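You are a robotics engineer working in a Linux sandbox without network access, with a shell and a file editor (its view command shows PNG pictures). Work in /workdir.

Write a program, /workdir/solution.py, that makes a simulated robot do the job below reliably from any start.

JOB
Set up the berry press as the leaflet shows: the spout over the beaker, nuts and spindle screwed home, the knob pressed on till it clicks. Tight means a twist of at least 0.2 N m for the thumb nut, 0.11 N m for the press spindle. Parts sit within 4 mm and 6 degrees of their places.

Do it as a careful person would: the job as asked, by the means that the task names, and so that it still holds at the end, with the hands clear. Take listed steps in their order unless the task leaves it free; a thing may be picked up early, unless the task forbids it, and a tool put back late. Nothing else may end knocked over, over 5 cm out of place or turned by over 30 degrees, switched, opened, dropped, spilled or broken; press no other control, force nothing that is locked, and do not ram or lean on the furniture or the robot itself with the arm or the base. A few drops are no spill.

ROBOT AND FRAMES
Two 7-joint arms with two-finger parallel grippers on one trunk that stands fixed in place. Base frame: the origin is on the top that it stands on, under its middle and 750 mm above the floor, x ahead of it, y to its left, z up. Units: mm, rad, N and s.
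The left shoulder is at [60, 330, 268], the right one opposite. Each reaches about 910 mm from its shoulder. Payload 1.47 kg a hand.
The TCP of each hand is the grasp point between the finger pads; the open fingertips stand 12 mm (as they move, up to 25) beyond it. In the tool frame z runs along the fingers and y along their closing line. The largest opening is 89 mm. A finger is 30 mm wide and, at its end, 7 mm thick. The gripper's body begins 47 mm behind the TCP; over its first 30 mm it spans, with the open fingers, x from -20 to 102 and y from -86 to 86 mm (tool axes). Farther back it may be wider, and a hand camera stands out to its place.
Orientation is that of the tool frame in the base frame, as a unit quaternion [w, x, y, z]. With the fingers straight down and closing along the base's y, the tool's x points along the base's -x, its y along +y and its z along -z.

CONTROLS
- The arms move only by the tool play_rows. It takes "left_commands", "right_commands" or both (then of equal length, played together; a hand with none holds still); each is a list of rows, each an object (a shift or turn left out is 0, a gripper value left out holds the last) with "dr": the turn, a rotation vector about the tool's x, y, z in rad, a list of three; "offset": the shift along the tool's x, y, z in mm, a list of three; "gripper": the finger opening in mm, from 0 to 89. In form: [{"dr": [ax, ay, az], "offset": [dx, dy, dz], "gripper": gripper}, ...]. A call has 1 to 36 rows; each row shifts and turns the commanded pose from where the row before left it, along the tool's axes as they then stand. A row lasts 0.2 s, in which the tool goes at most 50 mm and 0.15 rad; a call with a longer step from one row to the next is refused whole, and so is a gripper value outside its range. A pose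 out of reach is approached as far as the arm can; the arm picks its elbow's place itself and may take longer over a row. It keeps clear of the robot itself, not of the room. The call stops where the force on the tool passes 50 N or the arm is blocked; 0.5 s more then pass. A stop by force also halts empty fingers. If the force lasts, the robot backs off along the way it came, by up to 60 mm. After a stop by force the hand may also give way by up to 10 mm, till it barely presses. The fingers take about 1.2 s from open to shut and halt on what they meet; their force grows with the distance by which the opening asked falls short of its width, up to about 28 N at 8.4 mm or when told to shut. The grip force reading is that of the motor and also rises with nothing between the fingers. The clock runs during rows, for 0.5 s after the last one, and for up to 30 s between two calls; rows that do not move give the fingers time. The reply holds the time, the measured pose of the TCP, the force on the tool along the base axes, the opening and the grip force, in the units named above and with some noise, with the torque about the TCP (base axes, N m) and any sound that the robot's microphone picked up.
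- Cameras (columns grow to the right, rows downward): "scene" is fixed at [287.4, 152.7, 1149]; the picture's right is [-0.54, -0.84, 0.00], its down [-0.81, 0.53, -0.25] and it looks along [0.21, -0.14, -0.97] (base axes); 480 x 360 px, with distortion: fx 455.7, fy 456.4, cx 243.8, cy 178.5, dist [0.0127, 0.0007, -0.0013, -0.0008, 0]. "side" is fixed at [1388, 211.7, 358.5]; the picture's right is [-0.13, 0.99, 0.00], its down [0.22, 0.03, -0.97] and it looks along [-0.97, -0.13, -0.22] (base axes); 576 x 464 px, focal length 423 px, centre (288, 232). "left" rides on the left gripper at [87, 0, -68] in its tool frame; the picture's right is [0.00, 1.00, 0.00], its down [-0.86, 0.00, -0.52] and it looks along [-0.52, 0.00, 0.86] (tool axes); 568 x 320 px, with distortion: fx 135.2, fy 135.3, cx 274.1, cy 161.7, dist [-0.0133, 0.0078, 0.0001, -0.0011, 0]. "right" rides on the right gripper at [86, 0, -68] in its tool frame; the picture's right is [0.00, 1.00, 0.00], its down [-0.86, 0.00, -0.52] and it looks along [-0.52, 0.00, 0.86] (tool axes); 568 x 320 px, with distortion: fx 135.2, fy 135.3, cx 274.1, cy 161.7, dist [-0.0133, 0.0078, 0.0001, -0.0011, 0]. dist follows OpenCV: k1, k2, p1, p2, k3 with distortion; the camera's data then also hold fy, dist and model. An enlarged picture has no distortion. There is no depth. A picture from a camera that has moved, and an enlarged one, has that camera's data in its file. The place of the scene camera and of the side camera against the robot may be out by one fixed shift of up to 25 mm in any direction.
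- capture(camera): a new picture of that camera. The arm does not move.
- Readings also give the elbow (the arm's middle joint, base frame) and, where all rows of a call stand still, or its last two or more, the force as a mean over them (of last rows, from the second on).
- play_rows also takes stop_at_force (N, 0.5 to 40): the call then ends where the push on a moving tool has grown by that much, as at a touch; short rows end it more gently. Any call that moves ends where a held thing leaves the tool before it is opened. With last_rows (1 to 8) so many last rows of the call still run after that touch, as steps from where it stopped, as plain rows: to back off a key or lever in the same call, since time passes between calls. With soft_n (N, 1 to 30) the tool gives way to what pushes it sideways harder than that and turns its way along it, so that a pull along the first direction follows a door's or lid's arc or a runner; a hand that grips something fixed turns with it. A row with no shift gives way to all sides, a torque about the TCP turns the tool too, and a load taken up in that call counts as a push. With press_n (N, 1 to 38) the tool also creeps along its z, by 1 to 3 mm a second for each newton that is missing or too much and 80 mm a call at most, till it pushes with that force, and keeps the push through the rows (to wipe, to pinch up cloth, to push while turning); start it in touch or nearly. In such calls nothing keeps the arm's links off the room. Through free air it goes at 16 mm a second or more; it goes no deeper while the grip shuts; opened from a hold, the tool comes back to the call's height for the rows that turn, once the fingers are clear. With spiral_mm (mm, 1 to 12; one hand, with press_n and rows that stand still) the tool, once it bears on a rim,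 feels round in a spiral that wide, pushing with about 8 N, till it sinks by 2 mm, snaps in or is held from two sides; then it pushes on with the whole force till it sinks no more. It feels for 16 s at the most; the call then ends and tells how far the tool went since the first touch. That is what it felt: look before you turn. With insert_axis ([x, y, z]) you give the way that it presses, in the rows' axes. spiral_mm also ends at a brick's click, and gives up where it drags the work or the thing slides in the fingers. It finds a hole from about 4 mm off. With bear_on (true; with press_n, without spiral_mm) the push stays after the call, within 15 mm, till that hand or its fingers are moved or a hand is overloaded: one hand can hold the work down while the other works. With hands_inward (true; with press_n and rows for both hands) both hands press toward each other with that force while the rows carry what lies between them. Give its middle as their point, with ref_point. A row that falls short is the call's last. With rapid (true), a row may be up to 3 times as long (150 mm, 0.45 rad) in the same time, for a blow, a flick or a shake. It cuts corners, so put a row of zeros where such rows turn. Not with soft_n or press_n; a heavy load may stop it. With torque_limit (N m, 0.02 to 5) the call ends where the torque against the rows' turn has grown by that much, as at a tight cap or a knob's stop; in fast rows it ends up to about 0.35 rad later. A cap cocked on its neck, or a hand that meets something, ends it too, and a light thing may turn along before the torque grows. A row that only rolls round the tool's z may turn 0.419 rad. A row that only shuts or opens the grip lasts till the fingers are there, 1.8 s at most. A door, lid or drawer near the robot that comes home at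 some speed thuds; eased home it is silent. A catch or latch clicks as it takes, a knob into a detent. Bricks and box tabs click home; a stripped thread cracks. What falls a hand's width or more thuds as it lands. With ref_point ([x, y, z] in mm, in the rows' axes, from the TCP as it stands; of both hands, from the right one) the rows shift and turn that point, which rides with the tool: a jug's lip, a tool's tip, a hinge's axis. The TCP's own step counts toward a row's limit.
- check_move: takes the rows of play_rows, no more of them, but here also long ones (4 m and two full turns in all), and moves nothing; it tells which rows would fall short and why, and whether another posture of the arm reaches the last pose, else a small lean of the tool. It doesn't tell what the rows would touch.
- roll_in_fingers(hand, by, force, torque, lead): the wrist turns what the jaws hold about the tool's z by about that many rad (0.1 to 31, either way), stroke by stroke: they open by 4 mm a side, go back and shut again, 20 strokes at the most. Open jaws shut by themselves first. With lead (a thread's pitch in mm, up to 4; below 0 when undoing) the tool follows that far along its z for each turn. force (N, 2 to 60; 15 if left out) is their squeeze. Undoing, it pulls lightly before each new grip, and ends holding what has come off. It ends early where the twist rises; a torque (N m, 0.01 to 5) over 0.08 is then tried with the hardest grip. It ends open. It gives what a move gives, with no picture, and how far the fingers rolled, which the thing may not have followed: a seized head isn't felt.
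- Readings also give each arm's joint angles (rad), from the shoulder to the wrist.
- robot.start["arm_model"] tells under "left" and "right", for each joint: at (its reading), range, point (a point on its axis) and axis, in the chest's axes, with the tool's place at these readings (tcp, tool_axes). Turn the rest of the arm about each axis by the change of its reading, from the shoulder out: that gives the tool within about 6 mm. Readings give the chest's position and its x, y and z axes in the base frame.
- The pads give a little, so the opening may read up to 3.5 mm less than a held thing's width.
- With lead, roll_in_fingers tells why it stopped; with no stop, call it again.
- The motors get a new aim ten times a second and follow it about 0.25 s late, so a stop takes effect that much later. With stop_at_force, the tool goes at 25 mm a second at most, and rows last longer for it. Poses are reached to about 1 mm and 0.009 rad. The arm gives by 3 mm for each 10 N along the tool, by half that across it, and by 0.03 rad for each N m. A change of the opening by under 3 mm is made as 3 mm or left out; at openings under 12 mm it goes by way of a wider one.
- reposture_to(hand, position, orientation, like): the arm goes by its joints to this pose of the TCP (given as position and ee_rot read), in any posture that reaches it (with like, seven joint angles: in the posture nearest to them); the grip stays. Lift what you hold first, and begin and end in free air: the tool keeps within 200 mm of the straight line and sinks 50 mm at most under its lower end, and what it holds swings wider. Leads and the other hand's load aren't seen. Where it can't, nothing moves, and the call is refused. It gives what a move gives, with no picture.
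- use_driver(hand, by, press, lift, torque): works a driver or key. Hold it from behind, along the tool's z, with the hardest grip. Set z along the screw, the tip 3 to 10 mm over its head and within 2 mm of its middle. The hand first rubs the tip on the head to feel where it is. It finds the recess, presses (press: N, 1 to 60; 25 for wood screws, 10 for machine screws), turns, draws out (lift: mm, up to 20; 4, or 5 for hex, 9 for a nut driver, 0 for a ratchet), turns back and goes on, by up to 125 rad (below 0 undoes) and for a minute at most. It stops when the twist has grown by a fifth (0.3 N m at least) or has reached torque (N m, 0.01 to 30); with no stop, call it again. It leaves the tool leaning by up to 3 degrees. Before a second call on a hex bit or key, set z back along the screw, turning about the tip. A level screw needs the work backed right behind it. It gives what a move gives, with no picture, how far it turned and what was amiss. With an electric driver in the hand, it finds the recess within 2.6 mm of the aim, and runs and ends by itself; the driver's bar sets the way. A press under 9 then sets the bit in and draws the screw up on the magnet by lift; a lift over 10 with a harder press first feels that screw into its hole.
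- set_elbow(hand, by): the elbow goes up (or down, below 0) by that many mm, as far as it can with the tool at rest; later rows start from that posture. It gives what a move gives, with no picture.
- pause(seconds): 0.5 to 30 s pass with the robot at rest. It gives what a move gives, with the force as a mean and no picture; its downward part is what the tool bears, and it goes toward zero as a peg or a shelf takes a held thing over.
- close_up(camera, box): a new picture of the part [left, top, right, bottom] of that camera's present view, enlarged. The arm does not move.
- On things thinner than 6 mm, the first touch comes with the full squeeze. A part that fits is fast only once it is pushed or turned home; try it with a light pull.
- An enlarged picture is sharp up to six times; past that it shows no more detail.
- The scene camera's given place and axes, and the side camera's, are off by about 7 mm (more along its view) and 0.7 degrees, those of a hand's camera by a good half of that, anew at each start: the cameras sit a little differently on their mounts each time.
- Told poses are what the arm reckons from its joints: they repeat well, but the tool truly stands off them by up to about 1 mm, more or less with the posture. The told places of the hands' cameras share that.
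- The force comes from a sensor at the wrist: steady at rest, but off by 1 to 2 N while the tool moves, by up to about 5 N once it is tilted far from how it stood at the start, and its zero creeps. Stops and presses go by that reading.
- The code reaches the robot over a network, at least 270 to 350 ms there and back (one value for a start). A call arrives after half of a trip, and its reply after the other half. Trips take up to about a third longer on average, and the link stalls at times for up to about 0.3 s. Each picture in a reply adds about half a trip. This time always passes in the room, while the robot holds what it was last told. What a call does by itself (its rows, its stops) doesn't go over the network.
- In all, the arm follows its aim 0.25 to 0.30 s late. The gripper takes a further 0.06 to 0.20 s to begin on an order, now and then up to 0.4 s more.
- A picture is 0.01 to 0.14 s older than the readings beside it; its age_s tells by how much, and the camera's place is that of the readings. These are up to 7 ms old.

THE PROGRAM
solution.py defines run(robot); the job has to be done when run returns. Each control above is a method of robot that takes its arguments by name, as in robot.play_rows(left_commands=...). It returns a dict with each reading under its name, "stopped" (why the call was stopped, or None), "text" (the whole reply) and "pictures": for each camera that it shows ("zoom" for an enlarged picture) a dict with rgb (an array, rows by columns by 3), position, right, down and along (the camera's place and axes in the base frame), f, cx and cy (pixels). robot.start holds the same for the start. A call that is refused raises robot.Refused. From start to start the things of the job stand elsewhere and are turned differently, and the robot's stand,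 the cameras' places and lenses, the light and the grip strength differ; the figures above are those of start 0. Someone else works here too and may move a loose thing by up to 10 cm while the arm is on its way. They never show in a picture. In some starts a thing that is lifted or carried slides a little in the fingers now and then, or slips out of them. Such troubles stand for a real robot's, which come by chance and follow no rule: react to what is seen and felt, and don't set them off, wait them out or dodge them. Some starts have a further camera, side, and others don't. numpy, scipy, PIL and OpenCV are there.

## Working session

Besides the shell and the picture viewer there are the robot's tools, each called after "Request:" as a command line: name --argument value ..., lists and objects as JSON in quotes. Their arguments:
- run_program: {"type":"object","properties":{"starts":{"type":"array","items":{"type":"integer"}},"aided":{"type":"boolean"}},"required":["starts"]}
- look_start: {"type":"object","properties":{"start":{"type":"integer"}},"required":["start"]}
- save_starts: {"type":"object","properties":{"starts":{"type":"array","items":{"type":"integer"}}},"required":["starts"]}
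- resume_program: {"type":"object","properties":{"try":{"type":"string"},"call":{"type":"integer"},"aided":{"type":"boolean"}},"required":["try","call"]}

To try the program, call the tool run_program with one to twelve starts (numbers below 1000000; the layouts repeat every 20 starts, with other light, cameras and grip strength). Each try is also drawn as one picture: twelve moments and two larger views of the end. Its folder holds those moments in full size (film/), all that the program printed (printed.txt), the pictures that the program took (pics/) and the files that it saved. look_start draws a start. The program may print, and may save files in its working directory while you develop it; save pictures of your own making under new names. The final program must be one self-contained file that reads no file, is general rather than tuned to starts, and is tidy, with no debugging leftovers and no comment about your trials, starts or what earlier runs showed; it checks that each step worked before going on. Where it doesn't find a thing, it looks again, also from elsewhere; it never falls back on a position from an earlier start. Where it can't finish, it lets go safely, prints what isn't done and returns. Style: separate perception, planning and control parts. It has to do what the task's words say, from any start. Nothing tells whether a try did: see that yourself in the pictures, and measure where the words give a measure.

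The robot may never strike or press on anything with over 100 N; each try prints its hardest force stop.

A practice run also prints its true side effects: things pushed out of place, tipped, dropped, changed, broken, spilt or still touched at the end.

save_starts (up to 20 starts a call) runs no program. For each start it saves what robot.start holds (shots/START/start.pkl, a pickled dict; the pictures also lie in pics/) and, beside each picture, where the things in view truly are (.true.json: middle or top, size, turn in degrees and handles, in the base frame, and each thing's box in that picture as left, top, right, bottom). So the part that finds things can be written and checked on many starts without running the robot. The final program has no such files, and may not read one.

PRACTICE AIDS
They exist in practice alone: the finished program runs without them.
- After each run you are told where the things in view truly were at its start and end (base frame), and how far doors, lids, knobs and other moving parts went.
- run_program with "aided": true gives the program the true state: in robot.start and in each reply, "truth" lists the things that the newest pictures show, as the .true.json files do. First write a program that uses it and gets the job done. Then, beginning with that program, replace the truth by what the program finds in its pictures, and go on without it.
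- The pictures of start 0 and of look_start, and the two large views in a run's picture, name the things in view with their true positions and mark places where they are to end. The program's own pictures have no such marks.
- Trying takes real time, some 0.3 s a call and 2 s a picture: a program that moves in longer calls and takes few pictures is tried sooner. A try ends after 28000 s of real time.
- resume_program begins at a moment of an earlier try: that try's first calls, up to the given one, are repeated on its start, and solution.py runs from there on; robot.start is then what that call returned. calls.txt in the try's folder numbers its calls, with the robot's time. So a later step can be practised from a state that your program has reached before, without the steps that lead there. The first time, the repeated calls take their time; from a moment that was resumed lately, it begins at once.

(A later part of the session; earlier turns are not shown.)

```bash
cd /workdir && cat src/50_scout.py src/40_control.py x_dbg.py ev.sh
```

```text
# ======================================================================================
# The job: looking round
# ======================================================================================


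def ring(centre, radius):
    return arc(centre, radius, 16)[0]


class Scout:
    """Takes the pictures, and keeps what is known of the workplace up to date."""

    def __init__(self, hand, planner):
        self.hand, self.planner, self.workplace = hand, planner, planner.workplace
        self.mount = Pose()

    def view(self, points):
        picture = self.hand.photograph(points)
        return View(picture, self.mount, [solid.at(self.hand.aim) for solid in hand_solids(self.hand.opening)])

    def go_over(self, point, azimuth=None, height=TRAVEL_HEIGHT):
        pose, joints = self.planner.lookout(point, azimuth, height)
        if pose is not None:
            self.hand.travel(pose, joints)

    def spot_stand(self):
        """The stand's rough pose, from the scene camera or else from the hand's."""
        robot = self.hand.robot
        height, width = np.shape(robot.start["pictures"]["scene"]["rgb"])[:2]
        for point in (vec(350, 350, 0), vec(450, 100, 0), vec(400, -150, 0), vec(600, 300, 0)):
            pose = find_stand(View(robot.close_up(camera="scene", box=[0, 0, width, height])["pictures"]["zoom"]))
            if pose is None:
                self.go_over(point, height=400)
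                pose = find_stand(self.view(ring(point, 300)))
            if pose is not None:
                return Pose.upright(pose.p * [1, 1, 0], pose.yaw)
        raise Failure("the stand of the press is nowhere to be seen")

    def measure_stand(self):
        """Finds the stand, and learns from three views of it how the hand's camera sits on its mount."""
        for swing in (0.0, 0.4, -0.4):
            rough, views = self.spot_stand(), []
            middle = rough @ vec(0, -25, 0)
            for side in (0, np.pi, -np.pi / 2):
                self.go_over(middle, rough.yaw + side + swing, 280)
                views.append(self.view(np.vstack([ring(middle + Z * BOARD_TOP, 150), ring(rough.p + Z * STUD_TOP, 100)])))
            stands = [find_stand(view) for view in views]
            if None not in stands:
                stand, mount, score = calibrate(views, stands)
                if score > STAND.plain:
                    self.workplace.stand.pose, self.mount = stand, mount
                    self.workplace.block.pose = stand @ Pose(BLOCK_PLACE)
                    return
        raise Failure("the stand of the press can't be measured")

    def sweep(self, lookouts):
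        """Views of the mat from lookouts, which are given in the stand's frame by a point and an azimuth."""
        stand, views = self.workplace.stand.pose, []
        for x, y, azimuth in lookouts:
            self.go_over(stand @ vec(x, y, 0), stand.yaw + azimuth)
            centre = Pose.upright(stand @ vec(x, y, 30), self.hand.aim.yaw)
            views += [self.view(centre @ (CORNERS * (120, 170, 0) + X * ahead)) for ahead in (70, -150)]
        return views

    def survey(self):
        """Finds the parts, from more and more lookouts till all are seen."""
        for lookouts in SWEEPS:
            views = self.sweep(lookouts)
            self.place_block(views)
            for part in self.workplace.parts:
                part.pose = part.pose or find_part(views, part, self.workplace)
            if all(part.pose for part in self.workplace.parts):
                return

    def place_block(self, views):
        block = self.workplace.block
        views = [view.behind(self.workplace.solids(block)) for view in views]
        block.pose = best_sighting([locate_part(views, BLOCK, block.pose)], BLOCK.plain) or block.pose

    def follow_stand(self):
        """Sees whether the stand has been shifted, and with it all that is fitted to it."""
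        workplace = self.workplace
        middle = workplace.stand.pose @ vec(0, -25, BOARD_TOP)
        self.go_over(middle, height=TRAVEL_HEIGHT + 20)
        motion = stand_motion(self.view(np.vstack([ring(middle, 150), ring(middle + 170 * Z, 100)])), workplace)
        if np.linalg.norm(motion @ ring(middle, 90) - ring(middle, 90), axis=1).max() > 2:
            for thing in (workplace.stand, *[part for part in workplace.parts if part.fitted]):
                thing.pose = motion @ thing.pose

    def look_over(self, part, margin):
        """Looks down on a part's last known place and round it; tells whether it is there."""
        if part.pose is not None:
            self.go_over(part.pose.p, height=max(TRAVEL_HEIGHT, part.pose.p[2] + 170))
            part.pose = find_part([self.view(part.kind.bounds(part.pose, margin))], part, self.workplace)
        return part.pose is not None

    def search(self, part):
        """Looks for a part round its last place, and then all over the table; a closer look has to bear it out."""
        if self.look_over(part, 110) and self.look_over(part, 30):
            return
        for lookouts in 2 * SWEEPS:
            views = self.sweep(lookouts)
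            for loose in sorted(self.workplace.loose_parts, key=lambda loose: loose is part):
                loose.pose = find_part(views, loose, self.workplace) or loose.pose
            if self.look_over(part, 30):
                return
        raise Failure(f"the {part.kind.name} is nowhere to be seen")

    def close_look(self, part, keep_turn=False):
        """A part's pose as seen from where the hand is, or None if it isn't near its known place.

        Only from this near and from one side can the beaker's mouth be told from its floor.
        """
        view = self.view(part.kind.bounds(part.pose, 12)).behind(self.workplace.solids(part))
        sightings = [favoured(locate_part([view], part.kind, part.pose))]
        if part.kind is BEAKER and part.handled and not keep_turn:
            sightings.append(locate_part([view], BEAKER, part.pose @ BEAKER_REVERSED))
        seen = best_sighting(sightings, part.kind.plain - 0.08)
        return Pose(seen.p, part.pose.R) if seen and keep_turn else seen

    def line_up(self, part, held, transfer):
        """Sees anew where the held part and its seat are; gives the pose that the part is to take."""
        seat, kind, hand = transfer.seat, part.kind, self.hand
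        expected = hand.aim @ held
        view = self.view(np.vstack([kind.bounds(expected, 10), kind.bounds(seat.nearest(expected), 20)]))
        part.pose = hand.aim @ held
        turned_over = abs(transfer.pick.pose.R[2, 2] - transfer.place.pose.R[2, 2]) > 0.3
        views = [view.behind(self.workplace.solids(part))]
        seen = locate_in_hand(views, kind, part.pose, transfer.grip, hand.aim, turned_over)
        part.pose = best_sighting([seen], FAINT) or part.pose
        if seat.pegs:
            peg = min(seat.pose @ seat.pegs, key=lambda point: np.linalg.norm(point - view.camera.p))
            view = self.view(peg + 22 * CORNERS)
        return locate_seat([view.behind(self.workplace.solids(seat.base))], seat) @ seat.nearest(part.pose)
# ======================================================================================
# Control: one hand, with its camera and its senses
# ======================================================================================

ROWS_PER_CALL = 36
ROW_SHIFT, ROW_TURN, ROW_ROLL = 40.0, 0.14, 0.4
SMALLEST_BOX = 96
GRIP_TOLERANCE = 4.0


class Mishap(Exception):
    """A step went wrong in a way that another attempt may mend."""


class Failure(Exception):
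    """A step went wrong for good."""


class Hand:
    """aim is the pose that the arm was last told to take, pose the one that it reports."""

    def __init__(self, robot, side):
        self.robot, self.side = robot, side
        self.sounds = []
        self.read(robot.start)
        self.aim = self.pose
        self.lens = robot.start["pictures"][side]
        self.camera_places = [self.pose.inverse() @ camera_pose(self.lens)]

    def read(self, reply):
        w, x, y, z = reply[f"{self.side}_ee_rot"]
        self.pose = Pose(reply[f"{self.side}_position"], Rotation.from_quat([x, y, z, w]).as_matrix())
        self.force = np.array(reply.get(f"{self.side}_mean force", reply[f"{self.side}_ft_force"]), float)
        self.torque = np.array(reply[f"{self.side}_ft_torque"], float)
        self.opening = float(reply[f"{self.side}_gripper_width"])
        self.joints = np.array(reply[f"{self.side}_joint angles"], float)
        if reply.get("heard"):
            self.sounds.append(str(reply["heard"]))
        return reply["stopped"] or next((key for key in reply if "out of reach" in key), None)

    def play(self, poses, opening=None, **options):
        """Leads the tool through poses, one a row; gives why it stopped early, or None."""
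        for first in range(0, len(poses), ROWS_PER_CALL):
            path = [self.aim, *poses[first:first + ROWS_PER_CALL]]
            steps = [before.inverse() @ after for before, after in zip(path, path[1:])]
            rows = [{"offset": step.p.tolist(), "dr": turn_of(step.R).tolist()} for step in steps]
            if opening is not None:
                rows[0]["gripper"] = float(opening)
            stopped = self.read(self.robot.play_rows(**{f"{self.side}_commands": rows}, **options))
            self.aim = self.pose if stopped else path[-1]
            if stopped:
                return stopped
        return None

    def line_to(self, target, step):
        distance, angle = self.aim.gap(target)
        count = max(int(np.ceil(max(distance / step, angle / ROW_TURN))), 1)
        return [self.aim.toward(target, (k + 1) / count) for k in range(count)]

    def move(self, target, step=ROW_SHIFT, opening=None):
        """Goes straight to a pose through free air, and eases in."""
        path = self.line_to(target, step)
        last_but_one = ([self.aim] + path)[-2]
        stopped = self.play(path[:-1] + [last_but_one.toward(target, 0.8), target, target], opening)
        if stopped:
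            raise Mishap(f"a move was cut short: {stopped}")

    def feel(self, target, force, step):
        """Goes toward a pose till the push has grown by force; tells whether it touched."""
        aim = self.aim
        stopped = self.play(self.line_to(target, step), stop_at_force=force)
        if stopped and "force" not in stopped:
            raise Mishap(f"a move was cut short: {stopped}")
        if stopped:
            way = target.p - aim.p
            self.aim = aim.toward(target, np.clip((self.pose.p - aim.p) @ way / (way @ way + 1e-9), 0, 1))
        return bool(stopped)

    def feel_round(self, radius):
        """From a touch on a rim, feels round in a spiral for the way down."""
        down = (self.aim.R.T @ -Z).tolist()
        self.read(self.robot.play_rows(**{f"{self.side}_commands": [{}] * 3}, press_n=5, spiral_mm=radius,
                                       insert_axis=down))
        self.aim = self.pose

    def travel(self, target, joints):
        """Goes by the joints to a pose at travel height, and into the given posture."""
        x, y, z, w = Rotation.from_matrix(target.R).as_quat().tolist()
        try:
            stopped = self.read(self.robot.reposture_to(hand=self.side, position=target.p.tolist(),
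                                                        orientation=[w, x, y, z], like=joints.tolist()))
        except self.robot.Refused:
            self.move(target)
            return
        self.aim = self.pose if stopped else target
        if stopped:
            raise Mishap(f"a move was cut short: {stopped}")

    def roll(self, angle, pace, centre, pitch=0.0, **options):
        """Rolls the tool about its z through a centre, along a thread's pitch; gives why it stopped, or None."""
        centre = self.aim.inverse() @ centre
        angles = np.linspace(0, angle, int(np.ceil(abs(angle) / pace)) + 1)[1:]
        return self.play([self.aim @ Pose(centre - turn(Z * a) @ centre + Z * pitch * a / (2 * np.pi), turn(Z * a))
                          for a in angles], **options)

    def set_opening(self, opening):
        self.play([self.aim], opening)

    def holds(self, width):
        return abs(self.opening - width) < min(GRIP_TOLERANCE, width / 2)

    def heard_click(self, since):
        return any("snap" in sound or "click" in sound for sound in self.sounds[since:])

    def rise(self, height, step=ROW_SHIFT):
        if self.aim.p[2] < height - 1:
            self.move(self.aim.at_height(height), step)

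    @property
    def camera_place(self):
        """The told place of the camera in the tool frame, averaged over the noisy readings."""
        return Pose(np.mean([place.p for place in self.camera_places], 0),
                    Rotation.from_matrix([place.R for place in self.camera_places]).mean().as_matrix())

    def photograph(self, points):
        """An enlarged picture that takes in the points.  The aim is set to where the tool then stood."""
        local = (self.pose @ self.camera_place).inverse() @ points
        pixels = local[:, :2] / np.maximum(local[:, 2:], 10) * self.lens["f"] + [self.lens["cx"], self.lens["cy"]]
        whole = np.array(np.shape(self.lens["rgb"])[1::-1])
        low, high = np.clip(pixels.min(0), 0, whole), np.clip(pixels.max(0), 0, whole)
        size = whole * max(((high - low) / whole).max(), SMALLEST_BOX / whole[0])
        corner = np.clip((low + high - size) / 2, 0, whole - size)
        box = [int(round(edge)) for edge in (*corner, *(corner + size))]
        picture = self.robot.close_up(camera=self.side, box=box)["pictures"]["zoom"]
        self.camera_places.append(self.pose.inverse() @ camera_pose(picture))
        self.aim = camera_pose(picture) @ self.camera_place.inverse()
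        return picture
# ---- development logging (not part of the final program) ----
import time as _time
np.set_printoptions(precision=1, suppress=True, linewidth=200)
_N={'beaker':'juice beaker','pan':'juice pan','basket':'currant basket','plate':'pressing plate','beam':'cross beam','thumb nut':'thumb nut','spindle':'press spindle','knob':'star knob'}
_S={'truth':[], 't':0,'t0':_time.time()}
def _true(kind,near):
    c=[t for t in _S['truth'] if t['name']==_N.get(kind.name)]
    if not c: return None
    return min(c,key=lambda t:np.linalg.norm(np.array(t['centre'])-near.p))
def _cmp(kind,pose):
    t=_true(kind,pose)
    if t is None: return '-'
    mid=pose@vec(0,-15 if kind is PAN else 0,{'beaker':20,'pan':12,'basket':30,'plate':17.85,'beam':7,'thumb nut':8,'spindle':38.5,'knob':13}[kind.name])
    y=''
    if kind.symmetry and pose.tilt<.3: y=' y%.1f'%np.degrees(wrap(pose.yaw-np.radians(t['yaw']),2*np.pi/kind.symmetry))
    return f"err{mid-np.array(t['centre'])}{y} tilt{np.degrees(pose.tilt):.1f}/{t['tilt']}"
_read=Hand.read
def _r(self,reply):
    if reply.get('truth'): _S['truth']=reply['truth']
    _S['t']=reply['time_s']; _S['stopped']=reply['stopped']
    if reply.get('heard'): print('   HEARD',reply['heard'],'t',_S['t'])
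    return _read(self,reply)
Hand.read=_r
_ph=Hand.photograph
def _p(self,points):
    cu=self.robot.close_up
    class R:
        def close_up(s,**k):
            r=cu(**k)
            if r.get('truth'): _S['truth']=r['truth']
            return r
    rb=self.robot; self.robot=R()
    try: return _ph(self,points)
    finally: self.robot=rb
Hand.photograph=_p
_lp=locate_part
def locate_part(views,kind,pose):
    p,s=_lp(views,kind,pose)
    if _S.get('close'): print(f'  look {kind.name} s{s:.2f} d{p.p-pose.p} {_cmp(kind,p)}')
    return p,s
_cl=Scout.close_look
def _c(self,part,**k):
    _S['close']=1
    try: return _cl(self,part,**k)
    finally: _S['close']=0
Scout.close_look=_c
_lh=locate_in_hand
def locate_in_hand(views,kind,pose,grip,tool,to):
    p,s=_lh(views,kind,pose,grip,tool,to)
    print(f'  hand s{s:.2f} d{(p.p-pose.p)} {np.degrees(turn_of(p.R@pose.R.T))} {_cmp(kind,p)}')
    return p,s
_ls=locate_seat
def locate_seat(views,seat):
    m=_ls(views,seat); print(f'  seat d{m@seat.pose.p-seat.pose.p} {np.degrees(m.yaw):.2f}'); return m
_lo=Fitter.lower
def _l(self,tool,seat):
    s=_lo(self,tool,seat); print(f'  lower {s} d{self.hand.pose.p-tool.p} F{self.hand.force} w{self.hand.opening}'); return s
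Fitter.lower=_l
_fr=Hand.feel_round
def _f(self,radius):
    p=self.pose.p; t=_S['t']; _fr(self,radius); print(f'  SPIRAL d{self.pose.p-p} {_S["t"]-t:.0f}s',_S['stopped'])
Hand.feel_round=_f
_nt=Planner.next_transfer
def _n(self,part,seat):
    r=_nt(self,part,seat)
    if r: print(f'> {part.kind.name} t{_S["t"]:.0f} {"" if r.seat is seat else "VIA" if r.seat is seat.via else "STOP"} at{part.pose.p} w{r.grip.width:.0f}/{r.grip.opening:.0f} lean{np.degrees(np.arccos(-r.pick.pose.R[2,2])):.0f} cost {r.grip.cost:.1f}+{r.pick.cost:.1f}+{r.place.cost:.1f}')
    return r
Planner.next_transfer=_n
_ro=Hand.roll
def _rl(self,angle,pace,centre,pitch=0.0,**o):
    j=self.joints[6]; s=_ro(self,angle,pace,centre,pitch,**o)
    if angle>0.1 and (s or abs(self.force[:2]).max()>5) or angle==0.01: print(f'   roll {j-self.joints[6]:.2f} z{self.pose.p[2]} F{self.force} T{self.torque[2]} w{self.opening}',(s or '')[-60:-40])
    return s
Hand.roll=_rl
_sv=Scout.survey
def _s(self):
    _sv(self); print('survey missing:',[p.kind.name for p in self.workplace.loose_parts if p.pose is None],'stand',self.workplace.stand.pose.p,'block',(self.workplace.stand.pose.inverse()@self.workplace.block.pose).p,'mount',self.mount.p,'t',_S['t'])
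Scout.survey=_s
_pr=Fitter.press_home
def _pp(self,knob,fs):
    pl=self.hand.play
    def play(*a,**k):
        s=pl(*a,**k); _S['F']=max(_S.get('F',0),self.hand.force[2]); return s
    self.hand.play=play
    try: _pr(self,knob,fs)
    finally: del self.hand.play; print('   pressed',_S['F'])
Fitter.press_home=_pp
_ft=Fitter.fit
def _fit(self,part,seat):
    import pickle
    W=self.planner.workplace; P=lambda p:None if p is None else (p.p,p.R)
    pickle.dump(dict(t=_S['t'],things=[(P(t.pose),t.fitted) for t in [W.stand,W.block]+W.parts],mount=P(self.scout.mount),cam=P(self.hand.camera_place)),open(f'state{sum(p.fitted for p in W.parts)}.pkl','wb'))
    _ft(self,part,seat); print(f'  real {_time.time()-_S["t0"]:.0f}s')
Fitter.fit=_fit
_rc=Fitter.recover
def _rcv(self,part,transfer):
    print('  RECOVER t',_S['t'],'tcp',self.hand.pose.p,'w',self.hand.opening,'was',None if part.pose is None else part.pose.p)
    _rc(self,part,transfer)
Fitter.recover=_rcv
_se=Scout.search
def _sea(self,part):
    try: _se(self,part)
    finally: print('  SEARCHED',None if part.pose is None else (part.pose.p,_cmp(part.kind,part.pose)),'TRUE',[(t['centre'],t['tilt']) for t in _S['truth'] if t['name']==_N[part.kind.name]])
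Scout.search=_sea
for d in runs/$1_start*; do echo "== $d"; grep -nE "^[a-z ]+: |RECOVER|SEARCHED|Stopped|Not done|HEARD|lower False|missing|Traceback|Error" $d/printed.txt | grep -v "in place" | grep -v "HEARD snap" | cut -c1-${2:-170}; done
```

```bash
cd /workdir && cat src/30_plan.py src/17_things.py
```

```text
# ======================================================================================
# Planning: which grip, and in which posture
# ======================================================================================

TRAVEL_HEIGHT = 330.0
STRAIGHT_RISE = 90.0
LAST_LOOK = 40.0
WRIST_LIMIT = 2.95
WRIST_SWING = np.radians(150)
EASY = 5.0
# Spheres round the upper arm, with a margin: how far along it, how far to its right, and the radius.
UPPER_ARM = ((20, 90, 42), (105, 95, 67), (105, 40, 63), (160, 0, 55), (225, 0, 50), (290, 0, 50))
# Lookouts over the mat, in the stand's frame: x, y and the side that the camera is on.
SWEEPS = [[(x, -95, -np.pi / 2) for x in (0, -290, 290)],
          [(-130, 0, np.pi), (-300, -30, np.pi), (130, 0, 0), (300, -30, 0), (0, -170, 0)],
          [(x, y, -np.pi / 2) for y in (-170, 20) for x in (-360, -150, 150, 360)]]


def leaflet_steps(workplace):
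    """Each part with its seat, in the leaflet's order."""
    stand, nuts = workplace.stand, workplace.all_of(NUT)
    beaker, pan, basket, plate, beam, spindle, knob = (
        workplace.all_of(kind)[0] for kind in (BEAKER, PAN, BASKET, PLATE, BEAM, SPINDLE, KNOB))
    block_seat = Seat(workplace.block, Pose(), BLOCK_HEIGHT, SPINDLE_SIDE_GRIPS)
    return [(beaker, Seat(stand, Pose(RECESS), 4.3, BEAKER.grips)),
            (pan, Seat(stand, Pose(Z * DISH_FLOOR), 4, PAN.grips, [0.0])),
            (basket, Seat(pan, Pose(Z * 4), 6, BASKET.grips)),
            (plate, Seat(basket, Pose(Z * 42), 18, PLATE.grips)),
            (beam, Seat(stand, Pose(Z * POST_SHOULDER), STUD_TOP - POST_SHOULDER, BEAM.grips, [0.0, np.pi],
                        pegs=(vec(-POST_OFFSET, 0, 12), vec(POST_OFFSET, 0, 12)))),
            *[(nut, Seat(beam, Pose((x, 0, 22.4)), 5, NUT_TOP_GRIPS, thread=Thread(1.25, 8.2, 0.3, 0.4)))
              for nut, x in zip(nuts, (POST_OFFSET, -POST_OFFSET))],
            (spindle, Seat(beam, Pose(Z * 8.4), 5.6, SPINDLE_TOP_GRIPS, thread=Thread(SPINDLE_PITCH, 14.5, 0.18, 0.15),
                           via=block_seat)),
            (knob, Seat(beam, Pose(Z * 61), 10, KNOB.grips, clicks=True))]


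class Arm:
    """The kinematics of one arm, and the room that its links take."""

    def __init__(self, model, chest):
        self.given = np.array(model["at"], float)
        self.limits = np.array(model["range"], float)
        self.points = chest @ model["point"]
        self.axes = np.array([unit(chest.R @ axis) for axis in np.array(model["axis"], float)])
        self.tool = chest @ Pose(model["tcp"], np.array(model["tool_axes"], float).T)
        self.shoulder = self.points[0]
        self.sense = np.sign(self.axes[0][2])
        self.span = np.linalg.norm(self.points[3] - self.shoulder) + np.linalg.norm(self.points[5] - self.points[3])

    def forward(self, joints):
        """The tool's pose, and a point and the axis of each joint."""
        moved, points, axes = Pose(), [], []
        for point, axis, angle in zip(self.points, self.axes, joints - self.given):
            points.append(moved @ point)
            axes.append(moved.R @ axis)
            R = turn(axis * angle)
            moved = moved @ Pose(point - R @ point, R)
        return moved @ self.tool, np.array(points), np.array(axes)

    def posture(self, pose):
        """The joint angles with the elbow up that reach a pose with some room to spare, or None."""
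        wrist = pose.p - 270 * pose.R[:, 2]
        if np.linalg.norm(wrist - self.shoulder) > self.span + 80:
            return None
        out = bearing(wrist - self.shoulder)
        roll = wrap(out - bearing(np.cross(Z, pose.R[:, 1])))
        joints = np.array([self.sense * out, 0.3, 0, 1.3, 0, 1.4, self.sense * roll])
        for _ in range(30):
            tool, points, axes = self.forward(joints)
            error = np.r_[(pose.p - tool.p) / 300, turn_of(pose.R @ tool.R.T), -0.3 * joints[2]]
            if np.abs(error).max() < 5e-4:
                joints[6] = wrap(joints[6])
                stretch = np.linalg.norm(points[5] - self.shoulder)
                return joints if abs(joints[6]) < WRIST_LIMIT and stretch < self.span - 6 and joints[3] > 0.4 else None
            J = np.vstack([np.cross(axes, tool.p - points).T / 300, axes.T, 0.3 * np.eye(7)[2]])
            step = J.T @ np.linalg.solve(J @ J.T + 1e-4 * np.eye(7), error)
            joints = joints + step * min(1, 0.5 / np.abs(step).max())
            joints[:6] = np.clip(joints[:6], self.limits[:6, 0] + 0.1, self.limits[:6, 1] - 0.1)
        return None

    def spheres(self, joints):
        """The upper arm bulges to its right near the shoulder; the elbow and the wrist bulge to the left."""
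        _, points, axes = self.forward(joints)
        along = unit(points[2] - points[1])
        upper = [np.r_[points[1] + s * along - side * axes[1], radius] for s, side, radius in UPPER_ARM]
        lower = [points[3] + share * (points[5] - points[3]) for share in np.linspace(0, 1, 6)]
        lower += [points[3] + 60 * axes[3], points[5] + 60 * axes[5], points[6]]
        return np.vstack([upper, np.c_[lower, np.full(len(lower), 42.0)]])


@dataclass
class Visit:
    """A pose near the table, with the pose at travel height from which the arm goes down to it."""
    pose: Pose
    hover: Pose
    joints: np.ndarray
    cost: float


@dataclass
class Transfer:
    seat: Seat
    grip: Grip
    pick: Visit
    place: Visit
    cost: float


class Planner:
    """Chooses the cheapest of the ways to do a step.  Poses near those in shunned have gone wrong before."""

    def __init__(self, arm, workplace):
        self.arm, self.workplace = arm, workplace
        self.shunned = []

    def posture(self, pose):
        """The joint angles for a pose, if the arm reaches it and stays clear of the leaflet's top; else None."""
        joints, stand = self.arm.posture(pose), self.workplace.stand.pose
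        if joints is None or (stand and LEAFLET.at(stand).gap(self.arm.spheres(joints)) < 0):
            return None
        return joints

    def hover(self, pose):
        """A pose at travel height over the given one, drawn in toward the shoulder as far as need be."""
        inward = heading(bearing(self.arm.shoulder - pose.p))
        for pull in range(0, 200, 25):
            hover = pose.at_height(max(TRAVEL_HEIGHT, pose.p[2])).shifted(pull * inward)
            joints = self.posture(hover)
            if joints is not None:
                return hover, joints
        return None, None

    def crowding(self, pose, opening, obstacles):
        """The cost of the hand's nearness to things on its way straight down to a pose."""
        hand = spheres_at(pose, hand_spheres(opening))
        if min((hand[:, 2] - hand[:, 3]).min(), MAT.at(self.workplace.stand.pose).gap(hand)) < 0.5:
            return np.inf
        swept = np.vstack([hand + [0, 0, rise, 0] for rise in (0, 15, 35, 60, STRAIGHT_RISE, 140)])
        gaps = np.array([solid.gap(swept) for solid in obstacles])
        return 4 * np.exp(-gaps / 7).sum() if gaps.min() > 1 else np.inf

    def visit(self, pose, cost, obstacles, wrist):
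        """Adds the cost of the arm's posture, with the wrist best at the given angle; None where it can't be had."""
        postures = [self.posture(pose.shifted(Z * rise)) for rise in (0, STRAIGHT_RISE)]
        if any(joints is None for joints in postures):
            return None
        hover, joints = self.hover(pose)
        if hover is None or abs(joints[6] - postures[0][6]) > 1.5:
            return None
        links = np.vstack([self.arm.spheres(q) for q in (*postures, joints)])
        gaps = np.array([solid.gap(links) for solid in obstacles])
        slope = np.linspace(pose.p + Z * STRAIGHT_RISE, hover.p, 5)
        way_in = np.c_[slope, np.full(len(slope), 60.0)][2:-1]
        if gaps.min() < 0 or (flat_distance(pose.p, hover.p) > 1 and min(s.gap(way_in) for s in obstacles) < 0):
            return None
        stretch = np.exp((0.7 - min(q[3] for q in postures)) / 0.12)
        twist = 0.08 * (postures[0][6] - wrist) ** 2
        mishaps = 2 * sum(np.all(np.less(pose.gap(other), (30, 0.4))) for other in self.shunned)
        return Visit(pose, hover, joints, cost + np.exp(-gaps / 6).sum() + stretch + twist + mishaps)

    def best_visit(self, poses, opening, obstacles, extra=lambda pose: 0.0, wrist=0.0):
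        costs = [self.crowding(pose, opening, obstacles) for pose in poses]
        ranked = [(cost + extra(pose), pose) for cost, pose in zip(costs, poses) if cost < np.inf]
        best = None
        for cost, pose in sorted(ranked, key=lambda entry: entry[0]):
            if best is not None and cost >= best.cost:
                break
            visit = self.visit(pose, cost, obstacles, wrist)
            if visit is not None and (best is None or visit.cost < best.cost):
                best = visit
        return best

    def best_pick(self, part, start, grip):
        solids = self.workplace.solids(part)

        def blindness(pose):
            eye = pose @ vec(87, 0, -68) + Z * LAST_LOOK
            points = start @ part.kind.outline(start.inverse() @ eye)[0][::4]
            return 4 * hidden_by(solids, eye, points).mean()

        poses = [start.turned(angle) @ grip.pose for angle in part.kind.turns]
        poses = [pose for pose in poses if pose.R[2, 2] < -0.45 and abs(pose.R[2, 1]) < 0.3]
        return self.best_visit(poses, grip.opening, self.workplace.obstacles(part), blindness)

    def best_place(self, part, seat, grip):
        poses = [seat.pose.turned(angle) @ grip.pose for angle in seat.turns]
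        wrist = WRIST_SWING if seat.thread else 0.0
        return self.best_visit(poses, grip.opening, self.workplace.obstacles(part), wrist=wrist)

    def transfer(self, part, start, seat):
        """The cheapest way to take a part from a pose to a seat, or None."""
        best = None
        for grip in sorted(seat.grips, key=lambda grip: grip.cost):
            if best is not None and grip.cost + 0.5 * best.place.cost >= best.cost:
                break
            pick = self.best_pick(part, start, grip)
            place = pick and self.best_place(part, seat, grip)
            if place and (best is None or grip.cost + pick.cost + place.cost < best.cost):
                best = Transfer(seat, grip, pick, place, grip.cost + pick.cost + place.cost)
        return best

    def free_spots(self, part):
        """Spots on the mat, in the stand's frame: the roomiest first."""
        spots = np.array([vec(x, y, MAT_TOP) for x in (250, -250, 310, -310, 200, -200) for y in (-70, -20, -130)])
        points = self.workplace.stand.pose @ spots
        room = np.min([solid.distance(points) for solid in self.workplace.obstacles(part)], 0) - part.kind.radius
        return [spots[k] for k in np.argsort(-np.minimum(room, 80), kind="stable") if room[k] > 30]

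    def stopover(self, part, seat):
        """A transfer to a free spot on the mat, with the cost of going on from there included; or None."""
        stand, rest, best = self.workplace.stand, part.kind.rest[0], None
        for spot in self.free_spots(part)[:3]:
            outward = bearing(stand.pose @ spot - self.arm.shoulder) - stand.pose.yaw
            for yaw in outward + np.array([0, 1, -1, 2, -2] if part.kind.symmetry else [0]):
                turns = [0.0] if part.kind.symmetry else all_round(24)
                stop = Seat(stand, Pose.upright(spot, yaw) @ rest, 0, part.kind.grips, turns)
                onward = self.transfer(part, stop.pose, seat)
                there = onward and self.transfer(part, part.pose, stop)
                if there and (best is None or there.cost + onward.cost < best.cost):
                    best = replace(there, cost=there.cost + onward.cost)
                if there and onward.cost < EASY:
                    return best
        return best

    def tipping(self, part, tilt):
        """A transfer to a free spot on the mat that tips a part to the given tilt; or None."""
        kind, stand, best = part.kind, self.workplace.stand, None
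        if np.sin(part.pose.tilt) > 0.2:
            part.pose = part.pose.turned(bearing(part.pose.R.T @ -Z))
        rest, (height, width) = kind.tipped(part.pose.tilt), kind.waist
        grips = grips_for_tipping(rest, Z * height, width, part.pose.tilt - tilt)
        grips = [grip for grip in grips if self.best_pick(part, part.pose, grip)]
        for spot in self.free_spots(part)[:3]:
            for yaw in all_round(8):
                stop = Seat(stand, Pose.upright(spot + 3 * Z, yaw) @ kind.tipped(tilt), 0, grips, [0.0])
                there = self.transfer(part, part.pose, stop)
                if there and (best is None or there.cost < best.cost):
                    best = there
            if best is not None and best.place.cost < EASY:
                break
        return best

    def next_transfer(self, part, seat):
        """Straight to the seat, unless the part has fallen over or a stopover on the mat is much easier."""
        if part.kind.tilts and part.pose.tilt > 0.3:
            return self.tipping(part, max(part.pose.tilt - np.pi / 2, 0))
        if seat.via and part.pose.tilt > 0.5:
            seat = seat.via
        direct = self.transfer(part, part.pose, seat)
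        if direct is not None and direct.cost < EASY + 3:
            return direct
        detour = self.stopover(part, seat)
        return detour if direct is None or (detour and detour.cost + 3 < direct.cost) else direct

    def lookout(self, point, azimuth=None, height=TRAVEL_HEIGHT):
        """A pose and a posture from which the hand's camera sees a point from above."""
        outward = bearing(point - self.arm.shoulder)
        if azimuth is None or abs(wrap(azimuth - outward)) > 2.6:
            azimuth = outward
        return self.hover(Pose(point - 30 * heading(azimuth), looking_down(azimuth)).at_height(height))
# ======================================================================================
# Geometry: the hand, the parts and where they belong
# ======================================================================================

PAD_HALF_WIDTH = 15.0


def finger_reach(opening):
    """How far the fingertips stand beyond the TCP; they swing on 55 mm links."""
    return np.sqrt(55 ** 2 - (opening / 2 - 9) ** 2) - 30


def hand_solids(opening):
    """What hides things from the hand's own camera, in the tool frame."""
    tip, inner = finger_reach(opening) + 1, opening / 2 - 0.5
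    solids = [Solid.box((-38, 38), (-52, 52), (-150, -46))]
    for side in (-1, 1):
        solids += [Solid.box((-16, 16), (side * inner, side * (inner + 8.5)), (tip - 43, tip)),
                   Solid.box((-10, 10), (side * inner, side * (inner + 16)), (tip - 43, tip - 9)),
                   Solid.box((-19, 19), (side * inner, side * (inner + 22)), (-50, tip - 34)),
                   Solid.box((-14, 14), (0, side * (inner + 50)), (-70, tip - 50))]
    return solids


def hand_spheres(opening):
    """The room that the hand takes, in the tool frame."""
    tip, inner = finger_reach(opening), opening / 2
    spheres = [(92, 0, -87, 26), (60, 0, -115, 20), (-49, 0, -105, 25), (0, 0, -130, 42), (0, 0, -180, 46)]
    for side in (-1, 1):
        spheres += [(x, side * (inner + 3.5), tip - back, 3.5) for x in (-11.5, 0, 11.5) for back in (3.5, 14, 26, 38)]
        spheres += [(0, side * (inner + 7), tip - back, 8) for back in (16, 28)]
        spheres += [(0, side * (inner + 10), tip - 42, 15), (0, side * (inner / 2 + 36), -45, 17),
                    (0, side * (inner / 2 + 44), -62, 18), (0, side * 22, -80, 34)]
    return np.array(spheres, float)


@dataclass
class Grip:
    """A way to hold a part: the tool's pose and the pads' contact in the part's frame."""
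    pose: Pose
    contact: np.ndarray
    width: float
    opening: float
    cost: float


def grip_from_above(contact, floor, width, opening, azimuth=0.0, lean=0.0, cost=0.0):
    """floor is the height that the lowest corner of a finger goes down to."""
    R = looking_down(azimuth, np.radians(lean))
    tip_height = floor + PAD_HALF_WIDTH * abs(np.sin(np.radians(lean)))
    tip = contact + R[:, 2] * (tip_height - contact[2]) / R[2, 2]
    return Grip(Pose(tip - R[:, 2] * finger_reach(width), R), contact, width, opening, cost)


def grips_across(contact, floor, width, cost=0.0):
    """Grips from outside: straight or leaning, with a roomy or a tight opening."""
    return [grip_from_above(contact, floor, width, width + room, 0, lean, cost + abs(lean) / 12 + (room < 10))
            for lean in (0, 15, -15, 30, -30, 42) for room in (15, 8)]


def grips_on_wall(radius, height, floor, angles):
    return [grip_from_above(radius * heading(a) + Z * height, floor, 5, 18, a + side * np.pi / 2)
            for a in angles for side in (-1, 1)]


def grips_on_lying(rest, contact, width, leans, azimuths=(0.0, np.pi), cost=0.0):
    """Grips on a part that lies on its side, given in its own frame."""
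    grips = [grip_from_above(rest @ contact, 1.5, width, width + room, azimuth, lean,
                             cost + abs(lean - leans[0]) / 12 + (room < 10))
             for azimuth in azimuths for lean in leans for room in (12, 7)]
    return [replace(grip, pose=rest.inverse() @ grip.pose, contact=contact) for grip in grips]


def grips_for_tipping(rest, contact, width, swing):
    """Grips with which a part can be tipped by swing about its y while the hand stays off the floor.

    The hand can lean less far with its camera underneath.  Low parts need the pads' very corners.
    """
    grips = []
    for azimuth, lean in ((0, -0.39 * swing), (np.pi, 0.61 * swing)):
        R = rest.R.T @ looking_down(azimuth + np.pi * (swing < 0), lean * np.sign(swing))
        grips += [Grip(Pose(contact + R @ vec(aside, 0, depth - finger_reach(width)), R), contact, width,
                       min(width + 14, 89), (8 - depth) / 3 + abs(aside) / 6)
                  for depth in (8, 4, 1, -1, -2.5) for aside in (0, 3, -3, 6, -6)]
    return grips


@dataclass(eq=False)
class Kind:
    """What is known of a thing.  Its frame stands at its foot, with z along its axis.

    symmetry tells in how many turns about z it looks the same, 0 for a round thing.
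    rest is how it lies on the mat: its pose over an upright frame there, and the height of
    the edges that it then shows best from above.  plain is the support that its outline
    needs for a sighting, and texture the size of the detail that is blurred away first.
    tilts are the angles, in degrees, at which it may come to lie after a fall, and waist
    the height and the width at which it is then taken to be set right.
    """
    name: str
    outline: Callable
    solids: list
    symmetry: int = 1
    grips: list = field(default_factory=list)
    rest: tuple = None
    plain: float = 0.6
    texture: float = 0.0
    tilts: tuple = ()
    waist: tuple = None

    @property
    def turns(self):
        return all_round(self.symmetry or 24)

    @property
    def top_view(self):
        """Its edges from straight above as it rests."""
        return placed(self.outline, self.rest[0])(Z * 5000)

    @property
    def radius(self):
        return np.linalg.norm(self.top_view[0][:, :2], axis=1).max()

    def tipped(self, tilt):
        """Its pose over an upright frame on the floor when it lies tilted about its y."""
        cos, sin = np.cos(tilt), np.sin(tilt)
        lowest = min(s.pose.p[2] * cos - s.half[2] * abs(cos) - s.half[0] * sin for s in self.solids)
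        return Pose((-self.waist[0] * sin, 0, -lowest), turn(Y * tilt))

    def bounds(self, pose, margin):
        """Points all round it as it stands at a pose."""
        return pose @ np.vstack([solid.pose @ (CORNERS * (solid.half + margin)) for solid in self.solids])


# The surroundings, in the stand's frame.
TABLE = Solid.box((-MAT_HALF_LENGTH - 150, MAT_HALF_LENGTH + 150), (MAT_FRONT - 35, MAT_BACK + 100), (-30, 0))
MAT = Solid.box((-MAT_HALF_LENGTH, MAT_HALF_LENGTH), (MAT_FRONT, MAT_BACK), (0, MAT_TOP))
BOARD = Solid.box((-112, 112), (-127, 77), (MAT_TOP, BOARD_TOP))
LEAFLET = Solid(Pose((10, 222, 132), turn(X * -0.53)), (240, 3, 154))
KITCHENWARE = Solid.box((250, 600), (150, 500), (0, 200))

UPRIGHT = Pose()
BEAKER_REVERSED = Pose(Z * 40, turn(Y * np.pi))
LYING = Pose((-38.3, 0, 5.97), turn(Y * np.radians(84.5)))

STAND = Kind("stand", stand_outline, [
    BOARD, Solid.cylinder(40, (BOARD_TOP, 62)),
    Solid.cylinder(67, (62, DISH_FLOOR)), Solid.cylinder(67, (DISH_FLOOR, DISH_RIM), bore=63),
    *[Solid.cylinder(radius, (BOARD_TOP, top), x) for x in (-POST_OFFSET, POST_OFFSET)
      for radius, top in ((14, 36.5), (POST_RADIUS, POST_SHOULDER), (4, STUD_TOP))]],
    rest=(Pose(-Z * MAT_TOP), DISH_RIM - MAT_TOP), plain=0.45)
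BLOCK = Kind("block", block_outline, [Solid.box((-20, 20), (-20, 20), (0, BLOCK_HEIGHT))], 4,
             rest=(UPRIGHT, BLOCK_HEIGHT))
BEAKER = Kind("beaker", beaker_outline, [Solid.cylinder(23, (0, 40), bore=20)], 0,
              grips_across(Z * 30, 16, 45), (UPRIGHT, 40), 0.45, tilts=(90,), waist=(22, 45))
PAN = Kind("pan", pan_outline,
           [Solid.cylinder(62, (0, 24), bore=59), Solid.cylinder(62, (0, 3)), Solid.box((-5, 5), (-92, -62), (9, 18))],
           1, grips_on_wall(59.6, 16, 6.5, np.radians(np.arange(-60, 241, 15))), (UPRIGHT, 24))
BASKET = Kind("basket", basket_outline, [Solid.cylinder(45, (0, 60), bore=42), Solid.cylinder(45, (0, 42))], 0,
              grips_on_wall(42.1, 52, 45.5, [0]), (UPRIGHT, 60))
PLATE = Kind("plate", plate_outline, [Solid.cylinder(40.5, (0, 5)), Solid.cylinder(11, (5, 35.7))], 0,
             grips_across(Z * 26, 14, 21.6), (UPRIGHT, 5), tilts=(134,), waist=(2.5, 80))
BEAM = Kind("beam", beam_outline,
            [Solid.box((-101, 101), (-13, 13), (0, BEAM_THICKNESS)), Solid.cylinder(20, (0, BEAM_THICKNESS))], 2,
            grips_across(Z * 7, 1.5, 39.3) + grips_across(vec(-50, 0, 7), 1.5, 25.6, 3)
            + grips_across(vec(50, 0, 7), 1.5, 25.6, 3), (UPRIGHT, BEAM_THICKNESS))
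NUT = Kind("thumb nut", nut_outline, [Solid.cylinder(13.7, (5, 16)), Solid.cylinder(NUT_HUB, (0, 5))], 0,
           grips_across(Z * 10.5, 3, 26.8), (UPRIGHT, 16), tilts=(36, 90, 180), waist=(10.5, 26.8))
SPINDLE = Kind("spindle", spindle_outline,
               [Solid.cylinder(6, (0, SPINDLE_LENGTH)), Solid.cylinder(HEX_CORNER, (THREAD_LENGTH, HEX_TOP))], 6,
               grips_on_lying(LYING, Z * 58, 24.9, (0, 15, -15, 30, -30))
               + grips_on_lying(LYING, Z * 68, 24.9, (0, 15, -15), cost=2)
               + grips_on_lying(LYING, Z * 29, 11.8, (0, 15, -15), cost=1)
               + grips_on_lying(LYING, Z * SPINDLE_LENGTH / 2, 77, (10, -10, 20, -20), (-np.pi / 2, np.pi / 2), 5),
               (LYING, 11), 0.52, 1.0)
KNOB = Kind("knob", knob_outline, [Solid.cylinder(26, (11.4, KNOB_HEIGHT)), Solid.cylinder(KNOB_HUB, (0, 11.4))], 6,
            grips_across(Z * 19, 10, 51.9), (UPRIGHT, KNOB_HEIGHT), 0.45, tilts=(35, 90, 180), waist=(18.7, 51.9))
NUT_TOP_GRIPS = NUT.grips[:2]
SPINDLE_SIDE_GRIPS = grips_on_lying(LYING, Z * 58, 24.9, (-18, -10, -25), [0.0])
SPINDLE_TOP_GRIPS = [grip_from_above(Z * 58, 48, 21.6, 40, np.pi / 2)]



@dataclass(eq=False)
class Thing:
    """A thing in the room; pose is None while its place isn't known.  Once handled, it may have fallen over."""
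    kind: Kind
    pose: Pose = None
    handled: bool = False
    fitted: bool = False

    @property
    def solids(self):
        return [] if self.pose is None else [solid.at(self.pose) for solid in self.kind.solids]


@dataclass
class Thread:
    """travel is the way from first resting on the thread to home, pace the turn in one row."""
    pitch: float
    travel: float
    torque: float
    pace: float


@dataclass(eq=False)
class Seat:
    """Where a part is to be set down, in the frame of the thing that takes it.

    entry is the height above that place at which the two may first touch.  grips are those
    that may bring the part there, and turns are its turns about its z that will do.  Once
    there, it is screwed along a thread, or pressed till it clicks, or just let go.  A part
    that lies on its side is first stood up in the seat named by via.  pegs are the points
    of the seat that the held part would hide; it is held to one side while they are looked at.
    """
    base: Thing
    place: Pose
    entry: float
    grips: list
    turns: np.ndarray = field(default_factory=lambda: all_round(24))
    thread: Thread = None
    clicks: bool = False
    via: "Seat" = None
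    pegs: tuple = ()

    @property
    def pose(self):
        return self.base.pose @ self.place

    def nearest(self, pose):
        """The seated pose that is turned most like the given one."""
        spin = (self.pose.inverse() @ pose).yaw
        return self.pose.turned(spin if len(self.turns) > 2 else min(self.turns, key=lambda a: abs(wrap(a - spin))))


class Workplace:
    """All that is known of the things on the table."""

    def __init__(self):
        self.stand, self.block = Thing(STAND), Thing(BLOCK)
        self.parts = [Thing(kind) for kind in (PAN, BASKET, PLATE, BEAM, KNOB, SPINDLE, NUT, NUT, BEAKER)]
        self.robot_solids = []

    def all_of(self, kind):
        return [part for part in self.parts if part.kind is kind]

    @property
    def loose_parts(self):
        return [part for part in self.parts if not part.fitted]

    def on_floor(self, point):
        """The point of the board, the mat or the table that lies under a point."""
        local = self.stand.pose.inverse() @ point
        tops = [s.pose.p[2] + s.half[2] for s in (MAT, BOARD) if (np.abs(local - s.pose.p) < s.half)[:2].all()]
        return vec(point[0], point[1], max(tops, default=0.0))

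    def solids(self, *without):
        things = [self.stand, self.block, *self.parts]
        return [solid for thing in things if thing not in without for solid in thing.solids]

    def obstacles(self, *without):
        return self.solids(*without) + self.robot_solids + [solid.at(self.stand.pose) for solid in (LEAFLET, KITCHENWARE)]
```

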